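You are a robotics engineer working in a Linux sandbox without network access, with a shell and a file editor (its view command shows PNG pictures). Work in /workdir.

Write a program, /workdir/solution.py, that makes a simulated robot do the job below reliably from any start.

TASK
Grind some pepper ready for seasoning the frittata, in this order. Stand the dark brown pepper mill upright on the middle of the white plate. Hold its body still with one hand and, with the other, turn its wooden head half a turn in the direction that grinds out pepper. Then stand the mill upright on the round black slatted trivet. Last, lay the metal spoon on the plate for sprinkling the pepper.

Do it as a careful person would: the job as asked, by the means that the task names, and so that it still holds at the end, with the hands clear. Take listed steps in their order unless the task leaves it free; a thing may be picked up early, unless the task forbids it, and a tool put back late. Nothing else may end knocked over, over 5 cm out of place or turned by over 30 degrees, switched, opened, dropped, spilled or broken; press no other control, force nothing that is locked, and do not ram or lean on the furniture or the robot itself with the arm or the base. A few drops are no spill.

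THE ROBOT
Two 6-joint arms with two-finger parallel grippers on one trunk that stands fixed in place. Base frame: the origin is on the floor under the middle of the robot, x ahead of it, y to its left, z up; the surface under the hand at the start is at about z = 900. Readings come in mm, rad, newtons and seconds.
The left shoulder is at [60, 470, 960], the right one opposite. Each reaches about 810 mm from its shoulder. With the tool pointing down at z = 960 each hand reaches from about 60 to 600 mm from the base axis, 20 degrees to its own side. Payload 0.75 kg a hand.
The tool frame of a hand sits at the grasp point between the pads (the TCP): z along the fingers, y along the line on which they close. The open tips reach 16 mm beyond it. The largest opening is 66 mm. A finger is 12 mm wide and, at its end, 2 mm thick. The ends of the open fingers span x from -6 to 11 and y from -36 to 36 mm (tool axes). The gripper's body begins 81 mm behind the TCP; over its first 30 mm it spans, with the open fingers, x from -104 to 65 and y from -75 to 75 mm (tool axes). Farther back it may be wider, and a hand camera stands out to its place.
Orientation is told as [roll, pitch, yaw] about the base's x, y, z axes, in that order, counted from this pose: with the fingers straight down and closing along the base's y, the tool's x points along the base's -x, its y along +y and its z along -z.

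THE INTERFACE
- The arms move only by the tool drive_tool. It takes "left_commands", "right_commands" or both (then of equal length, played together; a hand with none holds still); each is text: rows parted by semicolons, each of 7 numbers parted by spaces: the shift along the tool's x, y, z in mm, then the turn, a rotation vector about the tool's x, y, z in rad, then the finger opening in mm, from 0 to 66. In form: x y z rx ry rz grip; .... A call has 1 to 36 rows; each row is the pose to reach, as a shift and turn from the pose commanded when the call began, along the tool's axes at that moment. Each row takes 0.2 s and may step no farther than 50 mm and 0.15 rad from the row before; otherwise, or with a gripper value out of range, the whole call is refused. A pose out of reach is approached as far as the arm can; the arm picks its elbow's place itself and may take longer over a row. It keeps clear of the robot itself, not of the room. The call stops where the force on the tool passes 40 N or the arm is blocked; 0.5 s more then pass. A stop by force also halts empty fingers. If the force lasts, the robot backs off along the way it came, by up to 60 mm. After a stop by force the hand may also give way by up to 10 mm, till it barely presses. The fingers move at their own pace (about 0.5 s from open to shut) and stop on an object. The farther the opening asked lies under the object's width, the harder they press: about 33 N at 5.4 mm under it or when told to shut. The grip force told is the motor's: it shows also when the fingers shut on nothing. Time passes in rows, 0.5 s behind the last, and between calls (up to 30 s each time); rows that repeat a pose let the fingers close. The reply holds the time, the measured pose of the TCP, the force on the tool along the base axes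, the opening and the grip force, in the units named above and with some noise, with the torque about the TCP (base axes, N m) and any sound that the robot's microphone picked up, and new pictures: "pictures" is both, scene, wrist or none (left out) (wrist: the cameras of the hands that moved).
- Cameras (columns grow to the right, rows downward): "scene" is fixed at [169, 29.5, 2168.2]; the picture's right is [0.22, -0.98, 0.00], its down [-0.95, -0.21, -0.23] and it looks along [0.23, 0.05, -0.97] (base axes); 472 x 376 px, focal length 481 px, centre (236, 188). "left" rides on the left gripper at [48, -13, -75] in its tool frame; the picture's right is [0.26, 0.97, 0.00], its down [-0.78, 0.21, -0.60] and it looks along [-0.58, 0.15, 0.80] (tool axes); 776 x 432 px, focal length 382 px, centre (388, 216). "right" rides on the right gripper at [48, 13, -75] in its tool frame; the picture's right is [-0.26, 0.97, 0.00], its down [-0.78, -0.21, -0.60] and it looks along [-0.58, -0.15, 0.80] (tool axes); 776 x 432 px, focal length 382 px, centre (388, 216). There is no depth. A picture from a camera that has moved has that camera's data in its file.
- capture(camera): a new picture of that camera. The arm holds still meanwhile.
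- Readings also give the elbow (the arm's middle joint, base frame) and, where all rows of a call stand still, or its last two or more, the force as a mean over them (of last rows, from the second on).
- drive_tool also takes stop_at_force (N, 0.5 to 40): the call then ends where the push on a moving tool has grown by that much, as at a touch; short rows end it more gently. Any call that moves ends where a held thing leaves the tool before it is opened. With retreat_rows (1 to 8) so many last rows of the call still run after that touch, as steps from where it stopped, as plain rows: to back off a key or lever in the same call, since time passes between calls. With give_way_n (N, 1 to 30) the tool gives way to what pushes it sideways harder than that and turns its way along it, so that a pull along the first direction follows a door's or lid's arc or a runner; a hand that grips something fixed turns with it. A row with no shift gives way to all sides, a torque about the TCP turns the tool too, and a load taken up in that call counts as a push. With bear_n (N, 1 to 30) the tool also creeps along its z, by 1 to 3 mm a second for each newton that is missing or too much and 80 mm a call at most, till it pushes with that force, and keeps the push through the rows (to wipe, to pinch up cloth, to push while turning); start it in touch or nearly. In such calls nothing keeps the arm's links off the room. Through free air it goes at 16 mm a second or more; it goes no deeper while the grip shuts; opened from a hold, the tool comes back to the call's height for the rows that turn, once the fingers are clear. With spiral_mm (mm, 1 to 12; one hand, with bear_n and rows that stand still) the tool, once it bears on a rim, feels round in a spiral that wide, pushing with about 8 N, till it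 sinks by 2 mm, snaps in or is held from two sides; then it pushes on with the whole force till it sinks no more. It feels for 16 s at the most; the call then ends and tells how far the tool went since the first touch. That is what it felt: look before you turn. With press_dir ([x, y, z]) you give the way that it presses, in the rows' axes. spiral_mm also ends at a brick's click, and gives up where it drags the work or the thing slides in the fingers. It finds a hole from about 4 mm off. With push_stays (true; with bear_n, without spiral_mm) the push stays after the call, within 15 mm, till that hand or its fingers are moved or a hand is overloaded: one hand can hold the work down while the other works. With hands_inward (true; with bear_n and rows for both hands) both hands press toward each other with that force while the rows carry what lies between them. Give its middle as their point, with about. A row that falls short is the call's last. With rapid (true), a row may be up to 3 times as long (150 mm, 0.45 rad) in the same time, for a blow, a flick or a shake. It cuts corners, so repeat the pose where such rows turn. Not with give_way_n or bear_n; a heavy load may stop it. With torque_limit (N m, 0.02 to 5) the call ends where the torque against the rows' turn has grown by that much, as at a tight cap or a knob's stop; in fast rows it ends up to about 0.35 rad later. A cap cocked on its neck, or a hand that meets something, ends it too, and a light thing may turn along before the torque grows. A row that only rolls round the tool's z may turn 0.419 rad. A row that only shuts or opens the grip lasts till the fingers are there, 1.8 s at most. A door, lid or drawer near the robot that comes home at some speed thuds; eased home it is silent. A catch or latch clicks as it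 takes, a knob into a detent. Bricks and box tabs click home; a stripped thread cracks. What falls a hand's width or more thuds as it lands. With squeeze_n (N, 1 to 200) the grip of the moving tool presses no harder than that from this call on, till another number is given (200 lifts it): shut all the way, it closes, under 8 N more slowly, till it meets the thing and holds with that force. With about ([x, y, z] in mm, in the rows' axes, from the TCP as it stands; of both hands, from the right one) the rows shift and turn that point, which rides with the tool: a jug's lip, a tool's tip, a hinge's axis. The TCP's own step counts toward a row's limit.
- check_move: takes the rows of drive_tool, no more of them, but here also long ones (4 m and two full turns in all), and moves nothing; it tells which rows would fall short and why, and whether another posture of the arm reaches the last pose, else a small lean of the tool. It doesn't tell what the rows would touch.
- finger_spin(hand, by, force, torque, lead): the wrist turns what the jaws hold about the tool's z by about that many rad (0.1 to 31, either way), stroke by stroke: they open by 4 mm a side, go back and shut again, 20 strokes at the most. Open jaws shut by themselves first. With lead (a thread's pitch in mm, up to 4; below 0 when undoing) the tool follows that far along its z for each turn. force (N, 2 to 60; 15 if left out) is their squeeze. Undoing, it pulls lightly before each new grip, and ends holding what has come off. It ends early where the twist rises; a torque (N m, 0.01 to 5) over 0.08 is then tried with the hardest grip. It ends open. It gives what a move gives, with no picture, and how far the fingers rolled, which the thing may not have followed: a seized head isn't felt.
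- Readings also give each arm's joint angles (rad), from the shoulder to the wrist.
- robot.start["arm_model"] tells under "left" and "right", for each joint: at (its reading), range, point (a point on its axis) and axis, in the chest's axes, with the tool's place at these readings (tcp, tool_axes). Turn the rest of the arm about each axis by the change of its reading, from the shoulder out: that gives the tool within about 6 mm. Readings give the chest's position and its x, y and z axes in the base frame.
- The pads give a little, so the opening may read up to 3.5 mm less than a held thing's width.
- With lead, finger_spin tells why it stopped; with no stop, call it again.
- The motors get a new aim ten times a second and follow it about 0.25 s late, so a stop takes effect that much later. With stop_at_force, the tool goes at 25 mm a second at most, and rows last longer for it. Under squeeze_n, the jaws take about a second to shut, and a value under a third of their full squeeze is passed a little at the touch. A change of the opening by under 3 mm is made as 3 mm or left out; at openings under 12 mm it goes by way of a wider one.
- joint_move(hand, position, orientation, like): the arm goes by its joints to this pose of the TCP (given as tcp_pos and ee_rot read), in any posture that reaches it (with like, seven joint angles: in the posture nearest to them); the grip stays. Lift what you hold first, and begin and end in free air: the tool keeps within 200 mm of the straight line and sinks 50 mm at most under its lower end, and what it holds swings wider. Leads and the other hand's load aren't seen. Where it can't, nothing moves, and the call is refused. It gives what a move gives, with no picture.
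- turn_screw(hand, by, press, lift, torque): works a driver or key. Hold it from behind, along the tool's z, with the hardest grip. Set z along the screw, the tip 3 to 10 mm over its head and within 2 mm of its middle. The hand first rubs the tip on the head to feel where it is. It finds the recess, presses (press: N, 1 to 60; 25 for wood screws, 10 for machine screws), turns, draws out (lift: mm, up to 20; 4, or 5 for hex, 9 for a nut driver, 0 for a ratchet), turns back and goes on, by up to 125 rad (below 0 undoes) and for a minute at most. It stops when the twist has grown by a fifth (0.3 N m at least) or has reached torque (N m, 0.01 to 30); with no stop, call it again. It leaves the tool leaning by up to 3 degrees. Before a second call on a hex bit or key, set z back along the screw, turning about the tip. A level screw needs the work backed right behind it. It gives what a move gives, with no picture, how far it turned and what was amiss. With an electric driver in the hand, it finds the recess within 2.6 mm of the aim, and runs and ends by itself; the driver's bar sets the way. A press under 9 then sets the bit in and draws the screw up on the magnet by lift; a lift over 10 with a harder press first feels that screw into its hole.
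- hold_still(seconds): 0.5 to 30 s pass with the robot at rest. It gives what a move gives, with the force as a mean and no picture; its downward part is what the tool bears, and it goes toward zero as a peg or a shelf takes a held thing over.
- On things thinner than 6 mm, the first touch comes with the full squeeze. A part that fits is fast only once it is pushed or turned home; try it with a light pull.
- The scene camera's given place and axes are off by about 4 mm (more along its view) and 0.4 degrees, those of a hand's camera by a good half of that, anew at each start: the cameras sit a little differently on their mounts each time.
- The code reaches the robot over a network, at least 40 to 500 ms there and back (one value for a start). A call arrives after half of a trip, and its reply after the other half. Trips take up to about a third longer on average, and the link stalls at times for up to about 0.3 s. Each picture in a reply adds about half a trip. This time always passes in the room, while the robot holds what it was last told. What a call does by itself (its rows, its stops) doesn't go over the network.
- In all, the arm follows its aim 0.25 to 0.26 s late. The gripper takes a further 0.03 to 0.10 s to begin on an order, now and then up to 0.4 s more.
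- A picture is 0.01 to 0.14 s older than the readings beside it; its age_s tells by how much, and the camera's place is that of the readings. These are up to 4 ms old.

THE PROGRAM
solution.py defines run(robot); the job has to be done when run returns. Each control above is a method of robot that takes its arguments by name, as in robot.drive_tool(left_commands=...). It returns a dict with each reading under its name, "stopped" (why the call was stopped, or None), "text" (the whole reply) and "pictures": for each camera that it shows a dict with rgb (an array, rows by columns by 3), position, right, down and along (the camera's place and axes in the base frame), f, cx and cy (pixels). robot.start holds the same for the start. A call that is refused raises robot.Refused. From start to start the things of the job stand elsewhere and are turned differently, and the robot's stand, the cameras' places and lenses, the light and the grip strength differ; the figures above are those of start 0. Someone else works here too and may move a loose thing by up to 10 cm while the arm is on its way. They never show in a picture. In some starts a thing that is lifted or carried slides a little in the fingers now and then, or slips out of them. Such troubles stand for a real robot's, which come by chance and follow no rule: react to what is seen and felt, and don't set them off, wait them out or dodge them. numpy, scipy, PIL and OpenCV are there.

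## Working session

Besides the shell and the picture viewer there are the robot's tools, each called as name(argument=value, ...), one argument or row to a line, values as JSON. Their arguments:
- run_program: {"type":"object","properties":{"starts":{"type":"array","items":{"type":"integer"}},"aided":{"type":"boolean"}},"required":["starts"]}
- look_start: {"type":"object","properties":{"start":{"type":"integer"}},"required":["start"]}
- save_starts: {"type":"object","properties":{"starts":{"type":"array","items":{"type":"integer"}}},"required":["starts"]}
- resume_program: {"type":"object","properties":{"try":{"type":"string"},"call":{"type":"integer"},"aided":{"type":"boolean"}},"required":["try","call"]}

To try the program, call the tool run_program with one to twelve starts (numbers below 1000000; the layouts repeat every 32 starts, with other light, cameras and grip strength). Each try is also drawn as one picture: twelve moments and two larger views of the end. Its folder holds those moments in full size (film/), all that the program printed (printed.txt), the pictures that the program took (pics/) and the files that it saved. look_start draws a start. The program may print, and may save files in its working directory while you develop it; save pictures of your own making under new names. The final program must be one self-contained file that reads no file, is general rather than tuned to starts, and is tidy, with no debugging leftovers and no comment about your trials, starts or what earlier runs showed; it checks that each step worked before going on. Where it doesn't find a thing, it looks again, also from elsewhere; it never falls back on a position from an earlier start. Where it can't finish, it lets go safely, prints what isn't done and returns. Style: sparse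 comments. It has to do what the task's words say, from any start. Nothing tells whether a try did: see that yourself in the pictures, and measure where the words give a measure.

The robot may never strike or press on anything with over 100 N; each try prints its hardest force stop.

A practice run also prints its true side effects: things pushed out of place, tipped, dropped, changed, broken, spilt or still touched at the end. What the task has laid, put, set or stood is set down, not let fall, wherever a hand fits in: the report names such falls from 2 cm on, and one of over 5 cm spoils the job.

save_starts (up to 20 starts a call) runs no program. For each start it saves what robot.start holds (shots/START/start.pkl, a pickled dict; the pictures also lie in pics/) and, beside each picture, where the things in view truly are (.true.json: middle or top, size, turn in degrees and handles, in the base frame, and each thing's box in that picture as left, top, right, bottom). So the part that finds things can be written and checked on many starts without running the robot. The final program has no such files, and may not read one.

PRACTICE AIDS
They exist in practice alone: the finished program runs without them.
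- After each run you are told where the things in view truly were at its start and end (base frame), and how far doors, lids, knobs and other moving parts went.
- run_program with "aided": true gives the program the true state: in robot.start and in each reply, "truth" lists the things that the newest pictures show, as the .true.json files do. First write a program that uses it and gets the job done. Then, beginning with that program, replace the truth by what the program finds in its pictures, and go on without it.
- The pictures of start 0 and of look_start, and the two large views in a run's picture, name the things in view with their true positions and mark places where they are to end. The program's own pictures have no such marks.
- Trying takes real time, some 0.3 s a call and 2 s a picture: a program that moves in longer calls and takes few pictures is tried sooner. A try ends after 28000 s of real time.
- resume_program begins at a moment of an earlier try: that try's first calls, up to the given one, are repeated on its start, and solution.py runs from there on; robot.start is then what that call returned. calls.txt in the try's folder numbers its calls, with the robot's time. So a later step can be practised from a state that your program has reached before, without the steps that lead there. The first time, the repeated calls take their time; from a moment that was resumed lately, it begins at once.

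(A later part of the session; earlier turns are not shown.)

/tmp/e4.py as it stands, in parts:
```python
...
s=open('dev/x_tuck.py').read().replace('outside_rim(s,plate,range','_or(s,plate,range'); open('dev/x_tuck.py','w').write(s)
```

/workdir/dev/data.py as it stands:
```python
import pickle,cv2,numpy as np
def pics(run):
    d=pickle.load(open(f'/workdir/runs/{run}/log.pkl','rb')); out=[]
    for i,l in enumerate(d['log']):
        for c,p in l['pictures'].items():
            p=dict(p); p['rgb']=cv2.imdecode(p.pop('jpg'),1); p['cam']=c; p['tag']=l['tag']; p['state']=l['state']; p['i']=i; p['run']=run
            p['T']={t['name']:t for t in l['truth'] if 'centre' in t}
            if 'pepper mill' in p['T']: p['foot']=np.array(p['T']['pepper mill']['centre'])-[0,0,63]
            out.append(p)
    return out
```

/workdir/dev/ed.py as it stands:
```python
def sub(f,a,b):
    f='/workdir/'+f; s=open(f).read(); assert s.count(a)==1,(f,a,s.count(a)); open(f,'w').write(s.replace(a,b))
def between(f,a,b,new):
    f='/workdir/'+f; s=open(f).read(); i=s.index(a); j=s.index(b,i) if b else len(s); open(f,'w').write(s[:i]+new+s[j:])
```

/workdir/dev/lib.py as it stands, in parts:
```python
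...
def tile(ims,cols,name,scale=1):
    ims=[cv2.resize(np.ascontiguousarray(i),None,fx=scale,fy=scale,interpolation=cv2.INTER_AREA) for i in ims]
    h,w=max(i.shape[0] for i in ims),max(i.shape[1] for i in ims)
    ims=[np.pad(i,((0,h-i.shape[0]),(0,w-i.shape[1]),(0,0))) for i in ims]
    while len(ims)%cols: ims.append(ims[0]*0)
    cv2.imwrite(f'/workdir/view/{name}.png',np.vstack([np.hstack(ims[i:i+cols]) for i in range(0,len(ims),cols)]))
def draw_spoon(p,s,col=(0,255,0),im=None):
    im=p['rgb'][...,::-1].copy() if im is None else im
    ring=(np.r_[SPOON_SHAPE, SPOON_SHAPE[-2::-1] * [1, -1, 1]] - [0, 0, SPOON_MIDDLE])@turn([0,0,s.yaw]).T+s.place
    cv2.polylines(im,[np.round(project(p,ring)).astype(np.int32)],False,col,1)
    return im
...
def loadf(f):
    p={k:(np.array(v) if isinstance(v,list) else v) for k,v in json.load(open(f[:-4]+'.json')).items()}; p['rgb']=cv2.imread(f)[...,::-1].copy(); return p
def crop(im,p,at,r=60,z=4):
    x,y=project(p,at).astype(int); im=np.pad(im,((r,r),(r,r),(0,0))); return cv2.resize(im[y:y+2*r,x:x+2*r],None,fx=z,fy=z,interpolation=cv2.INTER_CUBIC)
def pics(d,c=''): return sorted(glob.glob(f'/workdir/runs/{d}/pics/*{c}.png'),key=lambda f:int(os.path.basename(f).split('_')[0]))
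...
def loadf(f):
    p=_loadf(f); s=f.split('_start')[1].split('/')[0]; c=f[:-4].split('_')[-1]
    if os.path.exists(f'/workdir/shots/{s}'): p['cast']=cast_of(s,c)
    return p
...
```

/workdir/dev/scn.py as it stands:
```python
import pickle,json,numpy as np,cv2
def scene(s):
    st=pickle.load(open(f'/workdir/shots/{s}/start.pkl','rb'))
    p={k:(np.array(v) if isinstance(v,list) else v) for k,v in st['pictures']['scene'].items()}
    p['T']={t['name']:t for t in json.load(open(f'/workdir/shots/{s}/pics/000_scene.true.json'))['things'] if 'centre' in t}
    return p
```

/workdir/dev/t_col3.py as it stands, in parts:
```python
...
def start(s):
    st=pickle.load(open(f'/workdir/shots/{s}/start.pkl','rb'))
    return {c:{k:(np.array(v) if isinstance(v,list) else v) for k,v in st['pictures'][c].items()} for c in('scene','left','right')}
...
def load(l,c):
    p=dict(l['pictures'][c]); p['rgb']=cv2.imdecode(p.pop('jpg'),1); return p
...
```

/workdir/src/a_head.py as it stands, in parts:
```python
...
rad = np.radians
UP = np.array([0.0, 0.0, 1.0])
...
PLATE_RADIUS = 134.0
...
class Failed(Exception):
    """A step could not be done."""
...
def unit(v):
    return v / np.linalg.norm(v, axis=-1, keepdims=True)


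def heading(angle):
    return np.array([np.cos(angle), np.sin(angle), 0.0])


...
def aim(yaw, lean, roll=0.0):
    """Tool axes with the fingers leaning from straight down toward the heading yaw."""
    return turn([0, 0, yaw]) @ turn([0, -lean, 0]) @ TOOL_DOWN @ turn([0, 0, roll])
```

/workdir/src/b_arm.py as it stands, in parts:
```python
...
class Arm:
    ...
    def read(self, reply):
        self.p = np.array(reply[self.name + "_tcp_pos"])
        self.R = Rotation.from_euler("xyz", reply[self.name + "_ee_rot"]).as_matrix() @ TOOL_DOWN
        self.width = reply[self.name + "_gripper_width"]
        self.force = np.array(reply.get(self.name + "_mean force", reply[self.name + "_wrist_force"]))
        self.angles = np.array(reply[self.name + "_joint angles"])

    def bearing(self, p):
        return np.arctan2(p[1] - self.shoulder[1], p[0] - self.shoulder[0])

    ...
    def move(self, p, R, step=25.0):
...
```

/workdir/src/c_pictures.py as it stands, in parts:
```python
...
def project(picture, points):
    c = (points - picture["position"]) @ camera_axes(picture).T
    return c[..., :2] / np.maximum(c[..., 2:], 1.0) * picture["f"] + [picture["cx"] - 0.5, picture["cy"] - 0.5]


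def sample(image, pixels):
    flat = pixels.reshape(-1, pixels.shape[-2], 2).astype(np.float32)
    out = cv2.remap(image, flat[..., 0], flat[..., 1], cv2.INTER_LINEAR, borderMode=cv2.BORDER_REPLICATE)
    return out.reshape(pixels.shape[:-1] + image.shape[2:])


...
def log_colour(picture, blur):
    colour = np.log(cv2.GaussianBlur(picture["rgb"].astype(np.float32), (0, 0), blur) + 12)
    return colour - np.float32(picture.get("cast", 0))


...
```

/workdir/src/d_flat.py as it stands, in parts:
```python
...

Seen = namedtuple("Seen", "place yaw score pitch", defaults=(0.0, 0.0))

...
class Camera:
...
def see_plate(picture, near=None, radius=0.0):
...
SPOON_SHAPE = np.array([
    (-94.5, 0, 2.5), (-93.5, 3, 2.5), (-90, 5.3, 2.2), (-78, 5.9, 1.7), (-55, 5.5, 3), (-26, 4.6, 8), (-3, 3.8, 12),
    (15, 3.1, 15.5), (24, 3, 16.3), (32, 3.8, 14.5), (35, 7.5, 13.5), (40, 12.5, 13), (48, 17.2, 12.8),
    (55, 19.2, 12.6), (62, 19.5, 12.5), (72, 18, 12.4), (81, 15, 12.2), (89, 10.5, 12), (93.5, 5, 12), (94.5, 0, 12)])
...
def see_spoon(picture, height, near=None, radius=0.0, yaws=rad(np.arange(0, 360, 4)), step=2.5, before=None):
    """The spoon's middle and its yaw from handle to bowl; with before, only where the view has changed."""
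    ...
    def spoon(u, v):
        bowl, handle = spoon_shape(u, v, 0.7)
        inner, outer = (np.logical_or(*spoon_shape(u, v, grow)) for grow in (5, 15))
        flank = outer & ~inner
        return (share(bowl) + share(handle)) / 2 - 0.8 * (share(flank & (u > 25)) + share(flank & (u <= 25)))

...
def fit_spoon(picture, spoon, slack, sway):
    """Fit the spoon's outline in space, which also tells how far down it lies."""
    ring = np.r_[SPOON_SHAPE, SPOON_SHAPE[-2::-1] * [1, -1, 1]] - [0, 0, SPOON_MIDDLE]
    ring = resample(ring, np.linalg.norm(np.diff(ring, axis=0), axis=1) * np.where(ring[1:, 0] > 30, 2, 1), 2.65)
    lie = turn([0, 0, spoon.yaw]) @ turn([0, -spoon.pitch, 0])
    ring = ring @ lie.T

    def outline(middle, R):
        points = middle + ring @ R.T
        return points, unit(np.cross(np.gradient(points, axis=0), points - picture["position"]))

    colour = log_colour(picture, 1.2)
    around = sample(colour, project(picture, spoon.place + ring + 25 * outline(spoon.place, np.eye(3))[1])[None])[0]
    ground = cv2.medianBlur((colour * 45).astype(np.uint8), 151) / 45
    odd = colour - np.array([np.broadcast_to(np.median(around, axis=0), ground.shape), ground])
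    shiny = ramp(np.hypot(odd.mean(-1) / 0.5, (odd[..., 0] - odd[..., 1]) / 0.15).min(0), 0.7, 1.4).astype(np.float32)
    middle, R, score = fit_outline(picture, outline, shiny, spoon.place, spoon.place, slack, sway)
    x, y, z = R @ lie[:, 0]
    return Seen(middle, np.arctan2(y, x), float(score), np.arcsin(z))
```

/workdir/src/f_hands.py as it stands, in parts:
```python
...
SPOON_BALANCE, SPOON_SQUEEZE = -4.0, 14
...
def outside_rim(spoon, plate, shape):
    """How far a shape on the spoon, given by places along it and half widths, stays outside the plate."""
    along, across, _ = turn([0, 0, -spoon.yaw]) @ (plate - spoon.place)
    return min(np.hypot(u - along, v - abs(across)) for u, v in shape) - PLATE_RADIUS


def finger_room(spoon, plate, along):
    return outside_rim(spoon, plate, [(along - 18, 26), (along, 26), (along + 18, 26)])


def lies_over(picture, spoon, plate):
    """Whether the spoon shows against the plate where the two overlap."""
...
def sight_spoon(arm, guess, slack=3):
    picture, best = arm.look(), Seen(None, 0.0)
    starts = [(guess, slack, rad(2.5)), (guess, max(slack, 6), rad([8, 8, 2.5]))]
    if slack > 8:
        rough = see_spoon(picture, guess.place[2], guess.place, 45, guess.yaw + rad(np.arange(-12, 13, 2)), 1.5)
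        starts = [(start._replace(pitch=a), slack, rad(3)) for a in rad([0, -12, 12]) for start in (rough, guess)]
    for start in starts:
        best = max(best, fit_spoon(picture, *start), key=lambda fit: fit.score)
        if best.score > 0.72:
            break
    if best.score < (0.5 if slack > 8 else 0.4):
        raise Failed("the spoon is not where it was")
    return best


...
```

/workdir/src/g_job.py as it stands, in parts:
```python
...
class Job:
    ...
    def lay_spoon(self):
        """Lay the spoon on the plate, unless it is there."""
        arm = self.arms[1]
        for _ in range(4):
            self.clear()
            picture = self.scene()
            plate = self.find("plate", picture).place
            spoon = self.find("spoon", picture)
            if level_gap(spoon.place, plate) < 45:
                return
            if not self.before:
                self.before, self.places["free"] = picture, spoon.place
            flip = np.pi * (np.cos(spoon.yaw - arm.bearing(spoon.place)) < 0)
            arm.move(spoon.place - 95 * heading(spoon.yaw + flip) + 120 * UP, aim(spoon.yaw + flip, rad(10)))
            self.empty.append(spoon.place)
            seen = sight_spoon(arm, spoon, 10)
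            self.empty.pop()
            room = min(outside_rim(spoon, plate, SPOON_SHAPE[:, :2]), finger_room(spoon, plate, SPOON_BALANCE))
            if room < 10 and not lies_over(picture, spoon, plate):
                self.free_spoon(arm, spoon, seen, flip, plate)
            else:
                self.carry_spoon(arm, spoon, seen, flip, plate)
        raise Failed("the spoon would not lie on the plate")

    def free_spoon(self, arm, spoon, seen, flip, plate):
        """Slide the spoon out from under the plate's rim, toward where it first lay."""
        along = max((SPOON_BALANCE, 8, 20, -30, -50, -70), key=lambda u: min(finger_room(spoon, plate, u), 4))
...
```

run_program(
  starts=[217,213,3,14,31],
  aided=true,
)

```text
start 217: the program ran to its end; ended at 158 s after 99 calls; force stops 0; side effects: none; picture: runs/038_start217/film.png
truly, at the start (base frame, mm): pepper mill middle [592.0, 118.0, 1001.0], turned -90.0 degrees; dinner plate middle [370.0, 85.0, 912.0], turned 94.0 degrees; pepper mill head middle [592.0, 118.0, 1090.0], turned to 0.0 degrees (shut 0.0, open 360.0); trivet top [424.0, 429.0, 918.0], turned -96.0 degrees; spoon middle [418.0, -220.0, 909.0], turned 68.0 degrees; trivet middle [424.0, 429.0, 909.0], turned -96.0 degrees; salt mill nut middle [630.0, -460.0, 1084.0], turned to 0.0 degrees (shut 0.0, open 180.0); salt mill head middle [630.0, -460.0, 1052.0], turned to 0.0 degrees (shut 0.0, open 360.0); salt mill middle [630.0, -460.0, 963.0], turned -90.0 degrees; oven temperature dial middle [219.0, 580.0, 796.0], turned to 0.0 degrees (shut 0.0, open 260.0); back left burner knob middle [598.0, 358.0, 917.0], turned to 0.0 degrees (shut 0.0, open 180.0); front left burner knob middle [658.0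, 358.0, 917.0], turned to 0.0 degrees (shut 0.0, open 180.0)
truly, at the end (base frame, mm): pepper mill middle [592.0, 118.0, 1001.0], turned -90.0 degrees; dinner plate middle [364.0, 89.0, 912.0], turned 94.0 degrees; pepper mill head middle [592.0, 118.0, 1090.0], turned to 0.0 degrees (shut 0.0, open 360.0); trivet top [424.0, 429.0, 918.0], turned -96.0 degrees; spoon middle [359.0, 81.0, 921.0], turned 86.0 degrees; trivet middle [424.0, 429.0, 909.0], turned -96.0 degrees; salt mill nut middle [630.0, -460.0, 1084.0], turned to 0.0 degrees (shut 0.0, open 180.0); salt mill head middle [630.0, -460.0, 1052.0], turned to 0.0 degrees (shut 0.0, open 360.0); oven temperature dial middle [219.0, 580.0, 796.0], turned to 0.0 degrees (shut 0.0, open 260.0); back left burner knob middle [598.0, 358.0, 917.0], turned to 0.0 degrees (shut 0.0, open 180.0); salt mill middle [630.0, -460.0, 963.0], turned -90.0 degrees; front left burner knob middle [658.0, 358.0, 917.0], turned to 0.0 degrees (shut 0.0, open 180.0)
truly, parts that move: pepper mill head turns from 0 (shut) to 360 (open) degrees: 0 at the start, 0 to 0 on the way, 0 at the end; salt mill nut turns from 0 (shut) to 180 (open) degrees: 0 at the start, 0 to 0 on the way, 0 at the end; salt mill head turns from 0 (shut) to 360 (open) degrees: 0 at the start, 0 to 0 on the way, 0 at the end; oven temperature dial turns from 0 (shut) to 260 (open) degrees: 0 at the start, 0 to 0 on the way, 0 at the end; back left burner knob turns from 0 (shut) to 180 (open) degrees: 0 at the start, 0 to 0 on the way, 0 at the end; front left burner knob turns from 0 (shut) to 180 (open) degrees: 0 at the start, 0 to 0 on the way, 0 at the end; top drawer unit drawer slides from 0 (shut) to 475 (open) mm: 0 at the start, 0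 to 0 on the way, 0 at the end; pepper mill nut turns from 0 (shut) to 180 (open) degrees: 0 at the start, 0 to 0 on the way, 0 at the end
tuck the spoon is not where it was
True True

start 213: the program ran to its end; ended at 137 s after 94 calls; force stops 0; side effects: none; picture: runs/038_start213/film.png
truly, at the start (base frame, mm): pepper mill middle [592.0, 68.0, 1001.0], turned -90.0 degrees; dinner plate middle [385.0, 50.0, 912.0], turned -90.0 degrees; pepper mill head middle [592.0, 68.0, 1090.0], turned to 0.0 degrees (shut 0.0, open 360.0); trivet top [384.0, 380.0, 918.0], turned 82.0 degrees; spoon middle [441.0, -247.0, 909.0], turned 50.0 degrees; trivet middle [384.0, 380.0, 909.0], turned 82.0 degrees; salt mill head middle [630.0, -510.0, 1052.0], turned to 0.0 degrees (shut 0.0, open 360.0); salt mill middle [630.0, -510.0, 963.0], turned -90.0 degrees; back left burner knob middle [598.0, 308.0, 917.0], turned to 0.0 degrees (shut 0.0, open 180.0)
truly, at the end (base frame, mm): pepper mill middle [592.0, 68.0, 1001.0], turned -90.0 degrees; dinner plate middle [385.0, 51.0, 912.0], turned -90.0 degrees; pepper mill head middle [592.0, 68.0, 1090.0], turned to 0.0 degrees (shut 0.0, open 360.0); trivet top [384.0, 380.0, 918.0], turned 82.0 degrees; spoon middle [383.0, 43.0, 921.0], turned 59.0 degrees; trivet middle [384.0, 380.0, 909.0], turned 82.0 degrees; salt mill nut middle [630.0, -510.0, 1084.0], turned to 0.0 degrees (shut 0.0, open 180.0); salt mill head middle [630.0, -510.0, 1052.0], turned to 0.0 degrees (shut 0.0, open 360.0); salt mill middle [630.0, -510.0, 963.0], turned -90.0 degrees; back left burner knob middle [598.0, 308.0, 917.0], turned to 0.0 degrees (shut 0.0, open 180.0)
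truly, parts that move: pepper mill head turns from 0 (shut) to 360 (open) degrees: 0 at the start, 0 to 0 on the way, 0 at the end; salt mill head turns from 0 (shut) to 360 (open) degrees: 0 at the start, 0 to 0 on the way, 0 at the end; back left burner knob turns from 0 (shut) to 180 (open) degrees: 0 at the start, 0 to 0 on the way, 0 at the end; top drawer unit drawer slides from 0 (shut) to 475 (open) mm: 0 at the start, 0 to 0 on the way, 0 at the end; salt mill nut turns from 0 (shut) to 180 (open) degrees: 0 at the start, 0 to 0 on the way, 0 at the end
True True

start 3: the program ran to its end; ended at 250 s after 102 calls; force stops 1, the hardest at 40 N; side effects: none; picture: runs/038_start3/film.png
truly, at the start (base frame, mm): pepper mill middle [592.0, -132.0, 1001.0], turned -90.0 degrees; dinner plate middle [358.0, -212.0, 912.0], turned 90.0 degrees; pepper mill head middle [592.0, -132.0, 1090.0], turned to 0.0 degrees (shut 0.0, open 360.0); trivet top [450.0, 115.0, 918.0], turned -176.0 degrees; spoon middle [362.0, -430.0, 909.0], turned -19.0 degrees; oven temperature dial middle [219.0, 330.0, 796.0], turned to 0.0 degrees (shut 0.0, open 260.0); salt mill head middle [630.0, -710.0, 1052.0], turned to 0.0 degrees (shut 0.0, open 360.0); oven mode dial middle [219.0, 670.0, 796.0], turned to 0.0 degrees (shut 0.0, open 270.0); table fork middle [679.0, -348.0, 1028.0], turned 63.0 degrees; courgette slice middle [638.0, -253.0, 984.0], turned -23.0 degrees; courgette slice middle [664.0, -283.0, 984.0], turned 156.0 degrees; pepper mill nut middle [592.0, -132.0, 1122.0], turned to 0.0 degrees (shut 0.0, open 180.0); front middle burner cap middle [675.0, 550.0, 924.0], turned -90.0 degrees
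truly, at the end (base frame, mm): pepper mill middle [592.0, -132.0, 1001.0], turned -90.0 degrees; dinner plate middle [358.0, -212.0, 912.0], turned 90.0 degrees; pepper mill head middle [592.0, -132.0, 1090.0], turned to 0.0 degrees (shut 0.0, open 360.0); trivet top [451.0, 115.0, 918.0], turned -177.0 degrees; spoon middle [436.0, -341.0, 909.0], turned -18.0 degrees; oven temperature dial middle [219.0, 330.0, 796.0], turned to 0.0 degrees (shut 0.0, open 260.0); salt mill head middle [630.0, -710.0, 1052.0], turned to 0.0 degrees (shut 0.0, open 360.0); table fork middle [679.0, -348.0, 1028.0], turned 63.0 degrees; oven mode dial middle [219.0, 670.0, 796.0], turned to 0.0 degrees (shut 0.0, open 270.0)
truly, parts that move: pepper mill head turns from 0 (shut) to 360 (open) degrees: 0 at the start, 0 to 0 on the way, 0 at the end; oven temperature dial turns from 0 (shut) to 260 (open) degrees: 0 at the start, 0 to 0 on the way, 0 at the end; salt mill head turns from 0 (shut) to 360 (open) degrees: 0 at the start, 0 to 0 on the way, 0 at the end; oven mode dial turns from 0 (shut) to 270 (open) degrees: 0 at the start, 0 to 0 on the way, 0 at the end; pepper mill nut turns from 0 (shut) to 180 (open) degrees: 0 at the start, 0 to 0 on the way, 0 at the end; top drawer unit drawer slides from 0 (shut) to 475 (open) mm: 0 at the start, 0 to 0 on the way, 0 at the end; back left burner knob turns from 0 (shut) to 180 (open) degrees: 0 at the start, 0 to 0 on the way, 0 at the end; front left burner knob turns from 0 (shut) to 180 (open) degrees: 0 at the start, 0 to 0 on the way, 0 at the end
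Setback: the spoon is not where it was.
Setback: the spoon is not where it was.
Setback: the spoon is not where it was.
Setback: the spoon is not where it was.
Setback: the right arm stopped: stopped in row 8 (right hand): the force on the tool passed its limit at 40 N (the readings are from after the stop); the commanded pose is now the measured one.
Setback: the spoon was not found.
False True

start 14: the program ran to its end; ended at 225 s after 143 calls; force stops 3, the hardest at 54 N; side effects: none; picture: runs/038_start14/film.png
truly, at the start (base frame, mm): pepper mill middle [592.0, -132.0, 1001.0], turned -90.0 degrees; dinner plate middle [385.0, -150.0, 912.0], turned -90.0 degrees; pepper mill head middle [592.0, -132.0, 1090.0], turned to 0.0 degrees (shut 0.0, open 360.0); trivet top [438.0, 176.0, 918.0], turned 103.0 degrees; spoon middle [309.0, -380.0, 909.0], turned 47.0 degrees; oven temperature dial middle [219.0, 330.0, 796.0], turned to 0.0 degrees (shut 0.0, open 260.0); trivet middle [438.0, 176.0, 909.0], turned 103.0 degrees; salt mill head middle [630.0, -710.0, 1052.0], turned to 0.0 degrees (shut 0.0, open 360.0); table fork middle [679.0, -348.0, 1028.0], turned 63.0 degrees; courgette slice middle [638.0, -253.0, 984.0], turned -23.0 degrees; courgette slice middle [664.0, -283.0, 984.0], turned 156.0 degrees; pepper mill nut middle [592.0, -132.0, 1122.0], turned to 0.0 degrees (shut 0.0, open 180.0); front middle burner cap middle [675.0, 550.0, 924.0], turned -90.0 degrees
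truly, at the end (base frame, mm): pepper mill middle [592.0, -132.0, 1001.0], turned -90.0 degrees; dinner plate middle [385.0, -150.0, 912.0], turned -90.0 degrees; pepper mill head middle [592.0, -132.0, 1090.0], turned to 0.0 degrees (shut 0.0, open 360.0); trivet top [438.0, 176.0, 918.0], turned 103.0 degrees; spoon middle [379.0, -136.0, 922.0], turned 61.0 degrees; oven temperature dial middle [219.0, 330.0, 796.0], turned to 0.0 degrees (shut 0.0, open 260.0); trivet middle [438.0, 176.0, 909.0], turned 103.0 degrees; salt mill head middle [630.0, -710.0, 1052.0], turned to 0.0 degrees (shut 0.0, open 360.0); table fork middle [679.0, -348.0, 1028.0], turned 63.0 degrees
truly, parts that move: pepper mill head turns from 0 (shut) to 360 (open) degrees: 0 at the start, 0 to 0 on the way, 0 at the end; oven temperature dial turns from 0 (shut) to 260 (open) degrees: 0 at the start, 0 to 0 on the way, 0 at the end; salt mill head turns from 0 (shut) to 360 (open) degrees: 0 at the start, 0 to 0 on the way, 0 at the end; pepper mill nut turns from 0 (shut) to 180 (open) degrees: 0 at the start, 0 to 0 on the way, 0 at the end; top drawer unit drawer slides from 0 (shut) to 475 (open) mm: 0 at the start, 0 to 0 on the way, 0 at the end; second drawer unit drawer slides from 0 (shut) to 475 (open) mm: 0 at the start, 0 to 0 on the way, 0 at the end; back left burner knob turns from 0 (shut) to 180 (open) degrees: 0 at the start, 0 to 0 on the way, 0 at the end
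Setback: the right arm stopped: stopped in row 8 (right hand): the held thing left the tool; the commanded pose is now the measured one.
True True

start 31: the program ran to its end; ended at 176 s after 106 calls; force stops 0; side effects: none; picture: runs/038_start31/film.png
truly, at the start (base frame, mm): pepper mill middle [592.0, 168.0, 1001.0], turned -90.0 degrees; dinner plate middle [385.0, 150.0, 912.0], turned -90.0 degrees; pepper mill head middle [592.0, 168.0, 1090.0], turned to 0.0 degrees (shut 0.0, open 360.0); trivet top [345.0, 413.0, 918.0], turned 165.0 degrees; spoon middle [439.0, -106.0, 909.0], turned -80.0 degrees; trivet middle [345.0, 413.0, 909.0], turned 165.0 degrees; salt mill nut middle [630.0, -410.0, 1084.0], turned to 0.0 degrees (shut 0.0, open 180.0); salt mill head middle [630.0, -410.0, 1052.0], turned to 0.0 degrees (shut 0.0, open 360.0); back left burner knob middle [598.0, 408.0, 917.0], turned to 0.0 degrees (shut 0.0, open 180.0); salt mill middle [630.0, -410.0, 963.0], turned -90.0 degrees; pepper mill nut middle [592.0, 168.0, 1122.0], turned to 0.0 degrees (shut 0.0, open 180.0); front left burner knob middle [658.0, 408.0, 917.0], turned to 0.0 degrees (shut 0.0, open 180.0)
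truly, at the end (base frame, mm): pepper mill middle [592.0, 168.0, 1001.0], turned -90.0 degrees; dinner plate middle [385.0, 150.0, 912.0], turned -90.0 degrees; pepper mill head middle [592.0, 168.0, 1090.0], turned to 0.0 degrees (shut 0.0, open 360.0); trivet top [345.0, 413.0, 918.0], turned 165.0 degrees; spoon middle [374.0, 141.0, 920.0], turned -118.0 degrees; trivet middle [345.0, 413.0, 909.0], turned 165.0 degrees; salt mill nut middle [630.0, -410.0, 1084.0], turned to 0.0 degrees (shut 0.0, open 180.0); salt mill head middle [630.0, -410.0, 1052.0], turned to 0.0 degrees (shut 0.0, open 360.0); back left burner knob middle [598.0, 408.0, 917.0], turned to 0.0 degrees (shut 0.0, open 180.0); salt mill middle [630.0, -410.0, 963.0], turned -90.0 degrees; pepper mill nut middle [592.0, 168.0, 1122.0], turned to 0.0 degrees (shut 0.0, open 180.0); front left burner knob middle [658.0, 408.0, 917.0], turned to 0.0 degrees (shut 0.0, open 180.0)
truly, parts that move: pepper mill head turns from 0 (shut) to 360 (open) degrees: 0 at the start, 0 to 0 on the way, 0 at the end; salt mill nut turns from 0 (shut) to 180 (open) degrees: 0 at the start, 0 to 0 on the way, 0 at the end; salt mill head turns from 0 (shut) to 360 (open) degrees: 0 at the start, 0 to 0 on the way, 0 at the end; back left burner knob turns from 0 (shut) to 180 (open) degrees: 0 at the start, 0 to 0 on the way, 0 at the end; pepper mill nut turns from 0 (shut) to 180 (open) degrees: 0 at the start, 0 to 0 on the way, 0 at the end; front left burner knob turns from 0 (shut) to 180 (open) degrees: 0 at the start, 0 to 0 on the way, 0 at the end
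tuck the spoon is not where it was
True True
```

```bash
cd /workdir && grep -v "TRUE pepper\|TRUE trivet\|TRUE dinner\|see_plate" runs/038_start3/trace.txt | sed -n '/TUCKED/,$p' | grep -v "^\[[0-9]*\] move.*118[0-9]\." | cut -c1-140 | head -48; echo; grep -v "TRUE pepper\|TRUE trivet\|TRUE dinner\|see_plate" runs/038_start14/trace.txt | grep -B4 -A2 "STOPPED" | cut -c1-190 | head -50
```

```text
[23] TUCKED
[24] move right [ 445.2 -340.1  996.4] err [-0.3  0.3 -1.2] [-0.1 -0.2 -0.1] lean 9 st 0.74 w 28.6 F [  0.  -0. -10.]
[25] move right [ 438.4 -338.  1031.1] err [-0.2 -0.   1.7] [ 0.  -0.1 -0. ] lean 9 st 0.76 w 28.6 F [  1.  -1. -10.]
[26] move right [ 388.  -384.2 1160. ] err [ 1.   1.7 -2. ] [0.1 0.1 0.4] lean 10 st 0.84 w 66.0 F [ 1.  1. -9.]
[27] move right [ 294.8 -470.  1190. ] err [-0.4  1.6  0.2] [-0.1  0.4 -0.2] lean 0 st 0.81 w 66.0 F [13.  1. 11.]
[28]    TRUE spoon [436.0, -341.0, 909.0] tilt 0 yaw -18.0
[28] see_spoon 0.23 [ 282.7 -164.   920. ] 80
[28] see_spoon 0.28 [ 332.7 -612.8  910. ] 180
[28] see_spoon 0.38 [ 436.2 -356.4  917. ] 348
[29] move right [ 343.3 -336.7 1037. ] err [-0.  -0.6  0.2] [0.  0.1 0.1] lean 10 st 0.65 w 66.0 F [ 1. -0.  8.]
[30] see_spoon 0.29 [ 439.5 -340.8  917. ] 358
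[30] fit_spoon 0.41 [ 442.9 -346.6  917.2] d [ 3.4 -5.8  0.2] -2
[30] fit_spoon 0.49 [ 438.3 -347.2  915.6] d [ 2.1  9.2 -1.4] -10
[30] fit_spoon 0.43 [ 438.1 -339.9  930.9] d [-1.4  1.  13.9] -7
[30] fit_spoon 0.49 [ 441.3 -347.2  921.3] d [5.1 9.2 4.3] -11
[30] fit_spoon 0.37 [ 429.  -339.9  907.4] d [-10.5   1.   -9.6] -4
[30] fit_spoon 0.43 [ 437.  -347.3  908.2] d [ 0.8  9.1 -8.8] -9
[30] FAILED the spoon is not where it was
[31] move right [ 336.  -336.8 1073.2] err [1.9 0.1 2.8] [ 0.3 -0.2 -0.2] lean 10 st 0.69 w 66.0 F [ 2.  0. -9.]
[32] move right [ 330.5 -336.4 1112.1] err [-0.6  0.7  0.3] [-0.   0.   0.1] lean 10 st 0.73 w 66.0 F [ 2. -0. -9.]
[33] move right [ 317.6 -382.7 1160. ] err [ 1.2 -2.4 -1.1] [ 0.2 -0.1  0. ] lean 10 st 0.77 w 66.0 F [ 1.  1. -9.]
[34] move right [ 294.8 -470.  1190. ] err [ 0.1 -0.1  0.6] [ 0.  -0.1  0. ] lean 0 st 0.81 w 66.0 F [-10.   1. -15.]
[35] see_spoon 0.24 [ 282.8 -163.1  920. ] 80
[35] see_spoon 0.31 [ 332.9 -614.4  910. ] 180
[35] see_spoon 0.37 [ 435.6 -356.5  917. ] 348
[36] move right [ 342.7 -336.7 1037. ] err [-1.5  0.3 -0.8] [0.  0.2 0.3] lean 10 st 0.65 w 66.0 F [ 1. -1.  7.]
[37] see_spoon 0.29 [ 438.8 -341.5  917. ] 358
[37] fit_spoon 0.47 [ 436.  -351.9  916.7] d [ -2.8 -10.4  -0.3] -5
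[37] fit_spoon 0.50 [ 443.7 -343.6  911.6] d [ 8.  12.9 -5.4] -15
[37] fit_spoon 0.41 [ 446.9 -346.4  924.3] d [ 8.1 -4.8  7.3] -4
[37] fit_spoon 0.50 [ 442.2 -348.   920.2] d [6.6 8.5 3.2] -11
[37] fit_spoon 0.38 [ 428.6 -339.9  908.6] d [-10.1   1.6  -8.4] -4
[37] fit_spoon 0.33 [ 423.1 -348.4  906.8] d [-12.5   8.1 -10.2] -11
[37] FAILED the spoon is not where it was
[38] move right [ 334.  -336.  1072.2] err [-0.7  0.3 -0.9] [-0.2  0.2  0.1] lean 10 st 0.69 w 66.0 F [  2.  -0. -10.]
[39] move right [ 326.3 -335.1 1107.3] err [ 1.5 -1.6  0.8] [ 0.2 -0.2 -0.4] lean 10 st 0.73 w 66.0 F [ 2. -0. -9.]
[40] move right [ 316.2 -383.4 1160. ] err [-2.2  0.2  1.3] [0.  0.3 0.5] lean 10 st 0.77 w 66.0 F [ 1.  1. -9.]
[41] move right [ 294.8 -470.  1190. ] err [0.  0.2 0. ] [-0.1 -0.3 -0. ] lean 0 st 0.81 w 66.0 F [-11.   1. -15.]
[42] see_spoon 0.26 [ 282.5 -163.6  920. ] 80
[42] see_spoon 0.30 [ 332.8 -617.4  910. ] 176
[42] see_spoon 0.36 [ 435.2 -356.8  917. ] 348
[43] move left [ 140.2  690.8 1190. ] err [-1.4 -0.2  0.9] [ 0.2 -0.1  0.1] lean 0 st 0.81 w 66.0 F [ -2.  -9. -12.]
[44] move right [ 140.2 -690.8 1190. ] err [ 0.5 -1.8  0.5] [ 0.  -0.1 -0.1] lean 0 st 0.81 w 66.0 F [ -3.  10. -12.]
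[46] move left [ 294.8  470.  1190. ] err [ 2.4 -2.5 -0.6] [ 0.1 -0.5 -0.2] lean 0 st 0.81 w 66.0 F [-8.  1. -9.]
[47] move right [ 294.8 -470.  1190. ] err [ 1.5  0.  -0.8] [ 0.1  0.3 -0. ] lean 0 st 0.81 w 66.0 F [-10.  -1. -11.]
[47] see_spoon 0.26 [ 282.6 -162.6  920. ] 80
[47] see_spoon 0.15 [ 514.4 -433.5  910. ] 104
[47] see_spoon 0.40 [ 435.6 -356.6  917. ] 348

[61] fit_spoon 0.72 [ 301.5 -405.6  905. ] d [-1.8  0.3 -1.3] 41
[61] fit_spoon 0.82 [ 300.5 -407.4  905.8] d [-2.8 -1.4 -0.4] 42
[62] move right [ 296.6 -410.8  932.7] err [-0.  -0.9  1.1] [-0.1 -0.2  0.3] lean 10 st 0.45 w 30.8 F [13.  1.  1.]
[63] fit_spoon 0.76 [ 300.8 -407.3  905.6] d [ 0.4  0.1 -0.2] 42
[70] STOPPED drive_tool stopped in row 3 (right hand): the force on the tool passed its limit at 54 N (the readings are from after the stop); the commanded pose is now the measured one
[71] lower right True [ 296.1 -411.   918.5] F [6. 3. 3.] z [933.8, 933.8, 931.0, 927.8, 924.7, 920.1, 918.3, 918.1, 918.3, 918.5]
[72] move right [ 297.  -410.8  921.5] err [-1.   0.3  0. ] [-0.1 -0.  -0.1] lean 10 st 0.44 w 30.8 F [-10.  -3.  -4.]
[73] grip right (14,) w 6.2 [ 296.5 -410.4  921.8]
[74] move right [ 296.5 -410.4  965.8] err [-0.7 -1.2  1.4] [ 0.3 -0.2 -0.3] lean 10 st 0.49 w 6.2 F [  3.   1. -10.]
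[75] STOPPED drive_tool stopped in row 8 (right hand): the held thing left the tool; the commanded pose is now the measured one
[76] FAILED the right arm stopped: stopped in row 8 (right hand): the held thing left the tool; the commanded pose is now the measured one
[79] move right [ 332.4 -293.1 1002. ] err [ 1.9 -1.5 -0.5] [ 0.   0.2 -0.5] lean 10 st 0.62 w 65.5 F [ 1.  2. -9.]
--
[87] fit_spoon 0.78 [ 318.7 -350.4  910.4] d [-2.6 -2.1 -2.7] 37
[88] move right [ 314.6 -353.6  951. ] err [ 2.  -0.1 -1.8] [-0.1  0.1 -0.2] lean 10 st 0.51 w 33.5 F [-8. -5. -1.]
[89] fit_spoon 0.61 [ 320.3 -347.5  908.8] d [ 1.6  2.9 -1.6] 35
[89] fit_spoon 0.77 [ 320.  -348.7  907.9] d [ 1.2  1.8 -2.5] 37
[101] STOPPED drive_tool stopped in row 3 (right hand): the force on the tool passed its limit at 44 N (the readings are from after the stop); the commanded pose is now the measured one
[102] lower right True [ 317.  -353.9  918.4] F [-0.  1. -4.] z [937.4, 934.1, 929.9, 926.6, 924.2, 920.9, 918.1, 918.0, 918.3, 918.4]
[103] move right [ 315.8 -351.8  921.4] err [ 0.8 -0.9 -0.2] [ 0.2 -0.1 -0.1] lean 10 st 0.49 w 33.5 F [-5. -3. -6.]
--
[115] fit_spoon 0.77 [ 300.5 -417.3  908.2] d [-9.  -3.9 -0. ] 35
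[116] move right [ 296.3 -420.3  935.1] err [ 0.5  0.7 -1. ] [-0.1 -0.   0.1] lean 10 st 0.45 w 33.9 F [-1. -1.  5.]
[117] fit_spoon 0.45 [ 301.3 -416.7  906.5] d [ 0.7  0.6 -1.7] 32
[117] fit_spoon 0.73 [ 304.8 -415.   900.8] d [ 4.2  2.3 -7.4] 35
[124] STOPPED drive_tool stopped in row 3 (right hand): the force on the tool passed its limit at 48 N (the readings are from after the stop); the commanded pose is now the measured one
[125] lower right True [ 297.3 -421.4  918.2] F [5. 3. 1.] z [934.1, 934.1, 930.7, 927.3, 923.6, 919.5, 918.0, 917.8, 918.1, 918.2]
[126] move right [ 300.5 -418.   921.2] err [-0.5 -1.6  0.3] [-0.  -0.1  0.2] lean 10 st 0.44 w 30.8 F [-10.  -2.  -4.]
--
[128] move right [ 300.9 -419.   965.8] err [-1.  -0.1  0.6] [-0. -0. -0.] lean 10 st 0.49 w 6.2 F [  3.  -1. -10.]
[129] move right [ 391.7 -141.8  958.9] err [ 0.8  0.7 -1.6] [0.  0.1 0.4] lean 10 st 0.78 w 6.2 F [-11. -12.  -4.]
[130]    TRUE spoon [391.0, -140.0, 944.0] tilt 20 yaw 53.0
[131] move right [ 391.6 -141.5  946.9] err [-1.1  0.3 -3.4] [-0.2  0.2  0.4] lean 10 st 0.78 w 6.2 F [2. 1. 6.]
[136] STOPPED drive_tool stopped in row 3 (right hand): the held thing left the tool; the commanded pose is now the measured one
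[137] lower right True [ 389.9 -141.6  926. ] F [-7. -5. -4.] z [966.4, 957.3, 957.3, 943.5, 938.7, 936.4, 934.0, 933.3, 925.9, 926.0]
[139] move right [ 385.  -147.9  962.4] err [-0.6 -1.  -0.3] [-0.2  0.2 -0.1] lean 10 st 0.77 w 32.0 F [ 1.  1. -9.]
```

```bash
cd /workdir && cat > /tmp/t2.py <<'E'
exec(open('/workdir/dev/lib.py').read())
F=pics('038_start3'); print([os.path.basename(f)[:-4] for f in F])
F=[f for f in F if int(os.path.basename(f)[:3])>24][:6]
tile([cv2.resize(cv2.imread(f),(582,324)) if 'scene' not in f else cv2.resize(cv2.imread(f),(407,324)) for f in F],3,'a')
E
python3 /tmp/t2.py
```

```text
['000_scene', '000_left', '000_right', '003_scene', '005_right', '008_right', '011_right', '036_scene', '039_right', '046_scene', '049_right', '056_scene', '060_scene', '065_left', '068_left', '070_right', '073_right', '076_right', '082_scene', '086_scene', '091_left', '093_left', '095_right', '098_right', '102_right', '104_right', '107_right', '115_scene', '118_scene', '123_left', '125_left', '127_right', '129_right']
```

View /workdir/view/a.png

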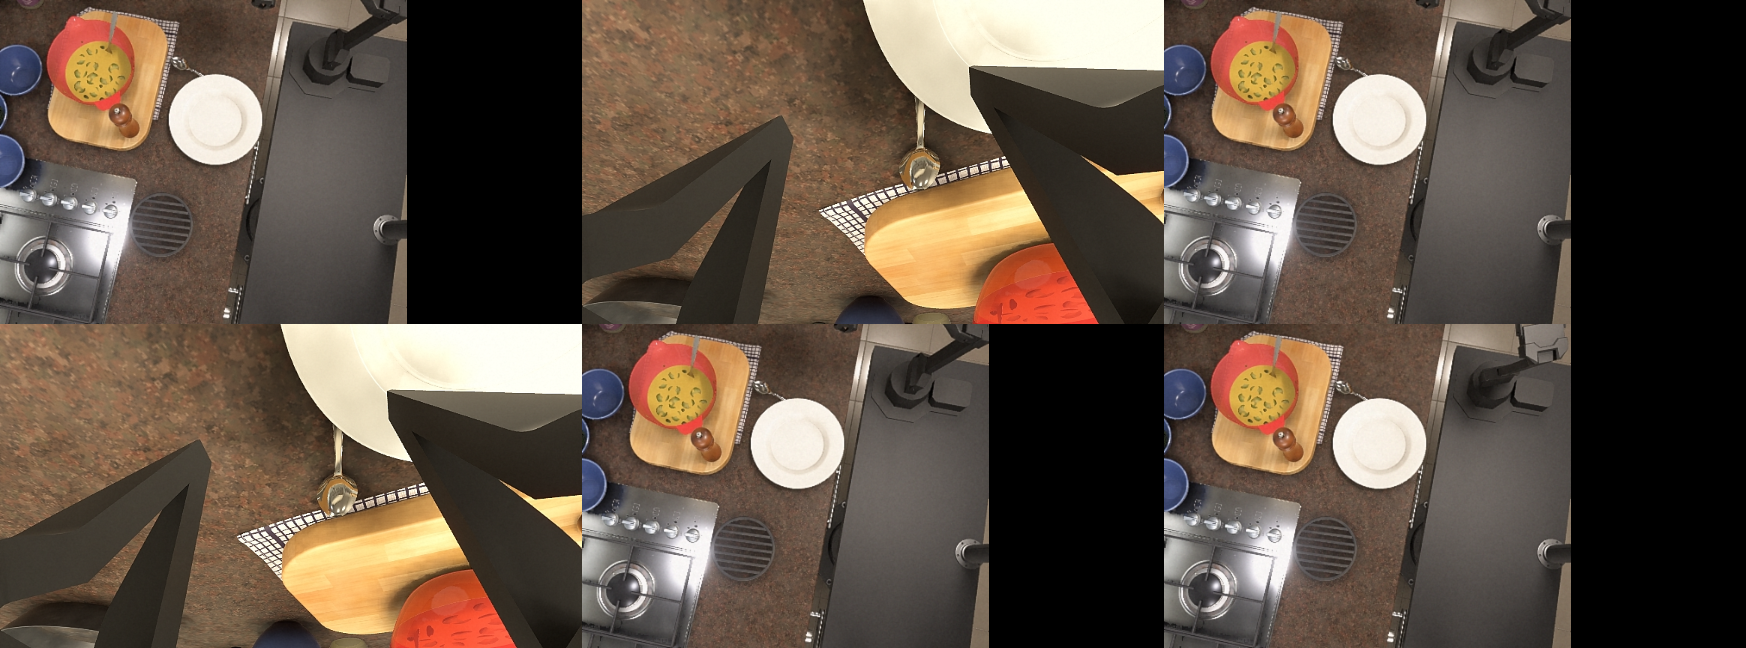

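```bash
cd /workdir && cat > /tmp/e5.py <<'E'
exec(open('dev/ed.py').read())
sub('src/d_flat.py','''Seen = namedtuple("Seen", "place yaw score pitch", defaults=(0.0, 0.0))''','''# For a spoon that reaches under the plate, cover leads from its middle to the plate's.
Seen = namedtuple("Seen", "place yaw score pitch cover", defaults=(0.0, 0.0, np.inf))''')
sub('src/d_flat.py','''    ring = ring @ lie.T

    def outline(middle, R):
        points = middle + ring @ R.T
        return points, unit(np.cross(np.gradient(points, axis=0), points - picture["position"]))

    colour = log_colour(picture, 1.2)
    around = sample(colour, project(picture, spoon.place + ring + 25 * outline(spoon.place, np.eye(3))[1])[None])[0]
''','''    ring = ring @ lie.T
    bare = np.linalg.norm(ring - spoon.cover, axis=1) > PLATE_RADIUS

    def outline(middle, R):
        points = middle + ring @ R.T
        return points[bare], unit(np.cross(np.gradient(points, axis=0), points - picture["position"]))[bare]

    colour = log_colour(picture, 1.2)
    points, normals = outline(spoon.place, np.eye(3))
    around = sample(colour, project(picture, points + 25 * normals)[None])[0]
''')
sub('src/d_flat.py','float(score), np.arcsin(z))','float(score), np.arcsin(z), spoon.cover)')
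sub('src/f_hands.py','''        starts = [(start._replace(pitch=a), slack, rad(3)) for a in rad([0, -12, 12]) for start in (rough, guess)]
''','''        starts = [(start._replace(pitch=a, cover=guess.cover), slack, rad([3, 3, 4]))
                  for a in rad([0, -12, 12]) for start in (rough, guess)]
''')
between('src/g_job.py','            flip = np.pi * (np.cos','        raise Failed("the spoon would not lie','''            room = min(outside_rim(spoon, plate, SPOON_SHAPE[:, :2]), finger_room(spoon, plate, SPOON_BALANCE))
            tucked = room < 10 and not lies_over(picture, spoon, plate)
            flip = np.pi * (np.cos(spoon.yaw - arm.bearing(spoon.place)) < 0)
            arm.move(spoon.place - 95 * heading(spoon.yaw + flip) + 120 * UP, aim(spoon.yaw + flip, rad(10)))
            self.empty.append(spoon.place)
            seen = sight_spoon(arm, spoon._replace(cover=plate - spoon.place) if tucked else spoon, 10)
            self.empty.pop()
            (self.free_spoon if tucked else self.carry_spoon)(arm, spoon, seen, flip, plate)
''')
E
python3 /tmp/e5.py; cat > /tmp/t2.py <<'E'
exec(open('/workdir/dev/lib.py').read())
class A:
    def __init__(s,p): s.p=p
    def look(s): return s.p
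F={int(os.path.basename(f)[:3]):f for f in pics('038_start3')}
b=loadf(F[3]); ims=[]
for sc,h in((36,39),(46,49)):
    p=loadf(F[sc]); pl=see_plate(p).place; s=see_spoon(p,917,before=b); q=loadf(F[h])
    r=sight_spoon(A(q),s._replace(cover=pl-s.place),10); print(s,r,np.degrees([r.yaw,r.pitch]))
    ims+=[crop(draw_spoon(p,s),p,s.place,54,4),draw_spoon(q,r)]
tile(ims,2,'a')
import pickle
# force during lower
for d in ['038_start14','038_start31','036_start222','021_start22']:
    L=pickle.load(open(f'runs/{d}/log.pkl','rb'))['log']; T=open(f'runs/{d}/trace.txt').read()
    import re
    for n,a in re.findall(r'\[(\d+)\] lower (\w+)',T)[:4]:
        n=int(n); S=[l['state'] for l in L[n-8:n]]
        print(d,a,' '.join(f"{s[a+'_tcp_pos'][2]:.1f}/{s.get(a+'_mean force',s[a+'_wrist_force'])[2]:.0f}" for s in S))
E
python3 /tmp/t2.py
```

```text
Seen(place=array([ 436.2, -356.4,  917. ]), yaw=np.float64(6.073745796940266), score=0.3815467357635498, pitch=0.0, cover=inf) Seen(place=array([ 443.4, -336.7,  914.4]), yaw=np.float64(-0.3500554129476159), score=0.7240324347510421, pitch=np.float64(-0.027343100962613966), cover=array([-83.2, 129.3,   7. ])) [-20.1  -1.6]
Seen(place=array([ 435.6, -356.5,  917. ]), yaw=np.float64(6.073745796940266), score=0.36823132634162903, pitch=0.0, cover=inf) Seen(place=array([ 441.8, -336.3,  914.1]), yaw=np.float64(-0.35202486013706413), score=0.6961757169153855, pitch=np.float64(-0.003958646161688581), cover=array([-82.5, 129.4,   7. ])) [-20.2  -0.2]
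038_start14 right 931.4/7 928.1/7 924.8/7 921.5/7 918.4/13 918.2/26 918.1/35 918.1/5
038_start14 right 934.3/8 929.6/7 926.2/8 923.7/8 919.5/7 918.3/14 918.2/25 918.3/10
038_start14 right 931.0/7 927.8/7 924.7/8 920.1/8 918.3/16 918.1/31 918.3/41 918.5/3
038_start14 right 929.9/7 926.6/7 924.2/7 920.9/7 918.1/14 918.0/27 918.3/38 918.4/-4
038_start31 right 926.3/7 924.4/7 921.4/7 918.3/7 914.9/8 914.8/17 914.9/19 914.9/-0
038_start31 right 927.7/6 926.7/7 923.4/7 919.8/7 916.5/7 915.4/14 915.4/18 915.5/-0
038_start31 right 928.0/6 924.1/6 920.1/6 917.0/6 913.5/6 913.4/10 913.3/13 913.2/5
038_start31 right 933.5/6 930.0/7 927.3/6 923.4/6 922.8/5 922.7/8 922.5/9 922.5/1
036_start222 right 930.6/7 926.9/7 924.3/7 920.6/7 918.8/13 918.7/23 918.6/32 918.9/2
036_start222 right 932.2/7 929.5/8 925.5/7 921.9/7 918.8/10 918.7/21 918.6/28 918.8/9
036_start222 right 934.1/7 930.2/7 927.3/7 922.8/7 920.3/7 918.6/15 918.7/25 918.9/9
036_start222 right 927.9/-1 927.1/-3 927.1/-3 923.3/7 920.6/7 919.0/17 919.0/23 919.1/8
021_start22 left 1033.5/-2 995.0/5 990.7/5 985.4/5 984.7/6 984.6/8 984.4/10 984.4/0
021_start22 left 1042.4/-1 1042.4/-1 1042.4/-1 1018.2/6 1014.8/7 1013.5/9 1013.5/12 1013.4/-4
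021_start22 right 929.7/-3 926.8/4 924.2/7 921.2/7 918.4/7 918.1/17 918.1/20 918.3/4
021_start22 right 932.2/7 930.6/11 930.7/9 927.0/11 924.2/13 924.1/18 924.1/18 924.3/0
```

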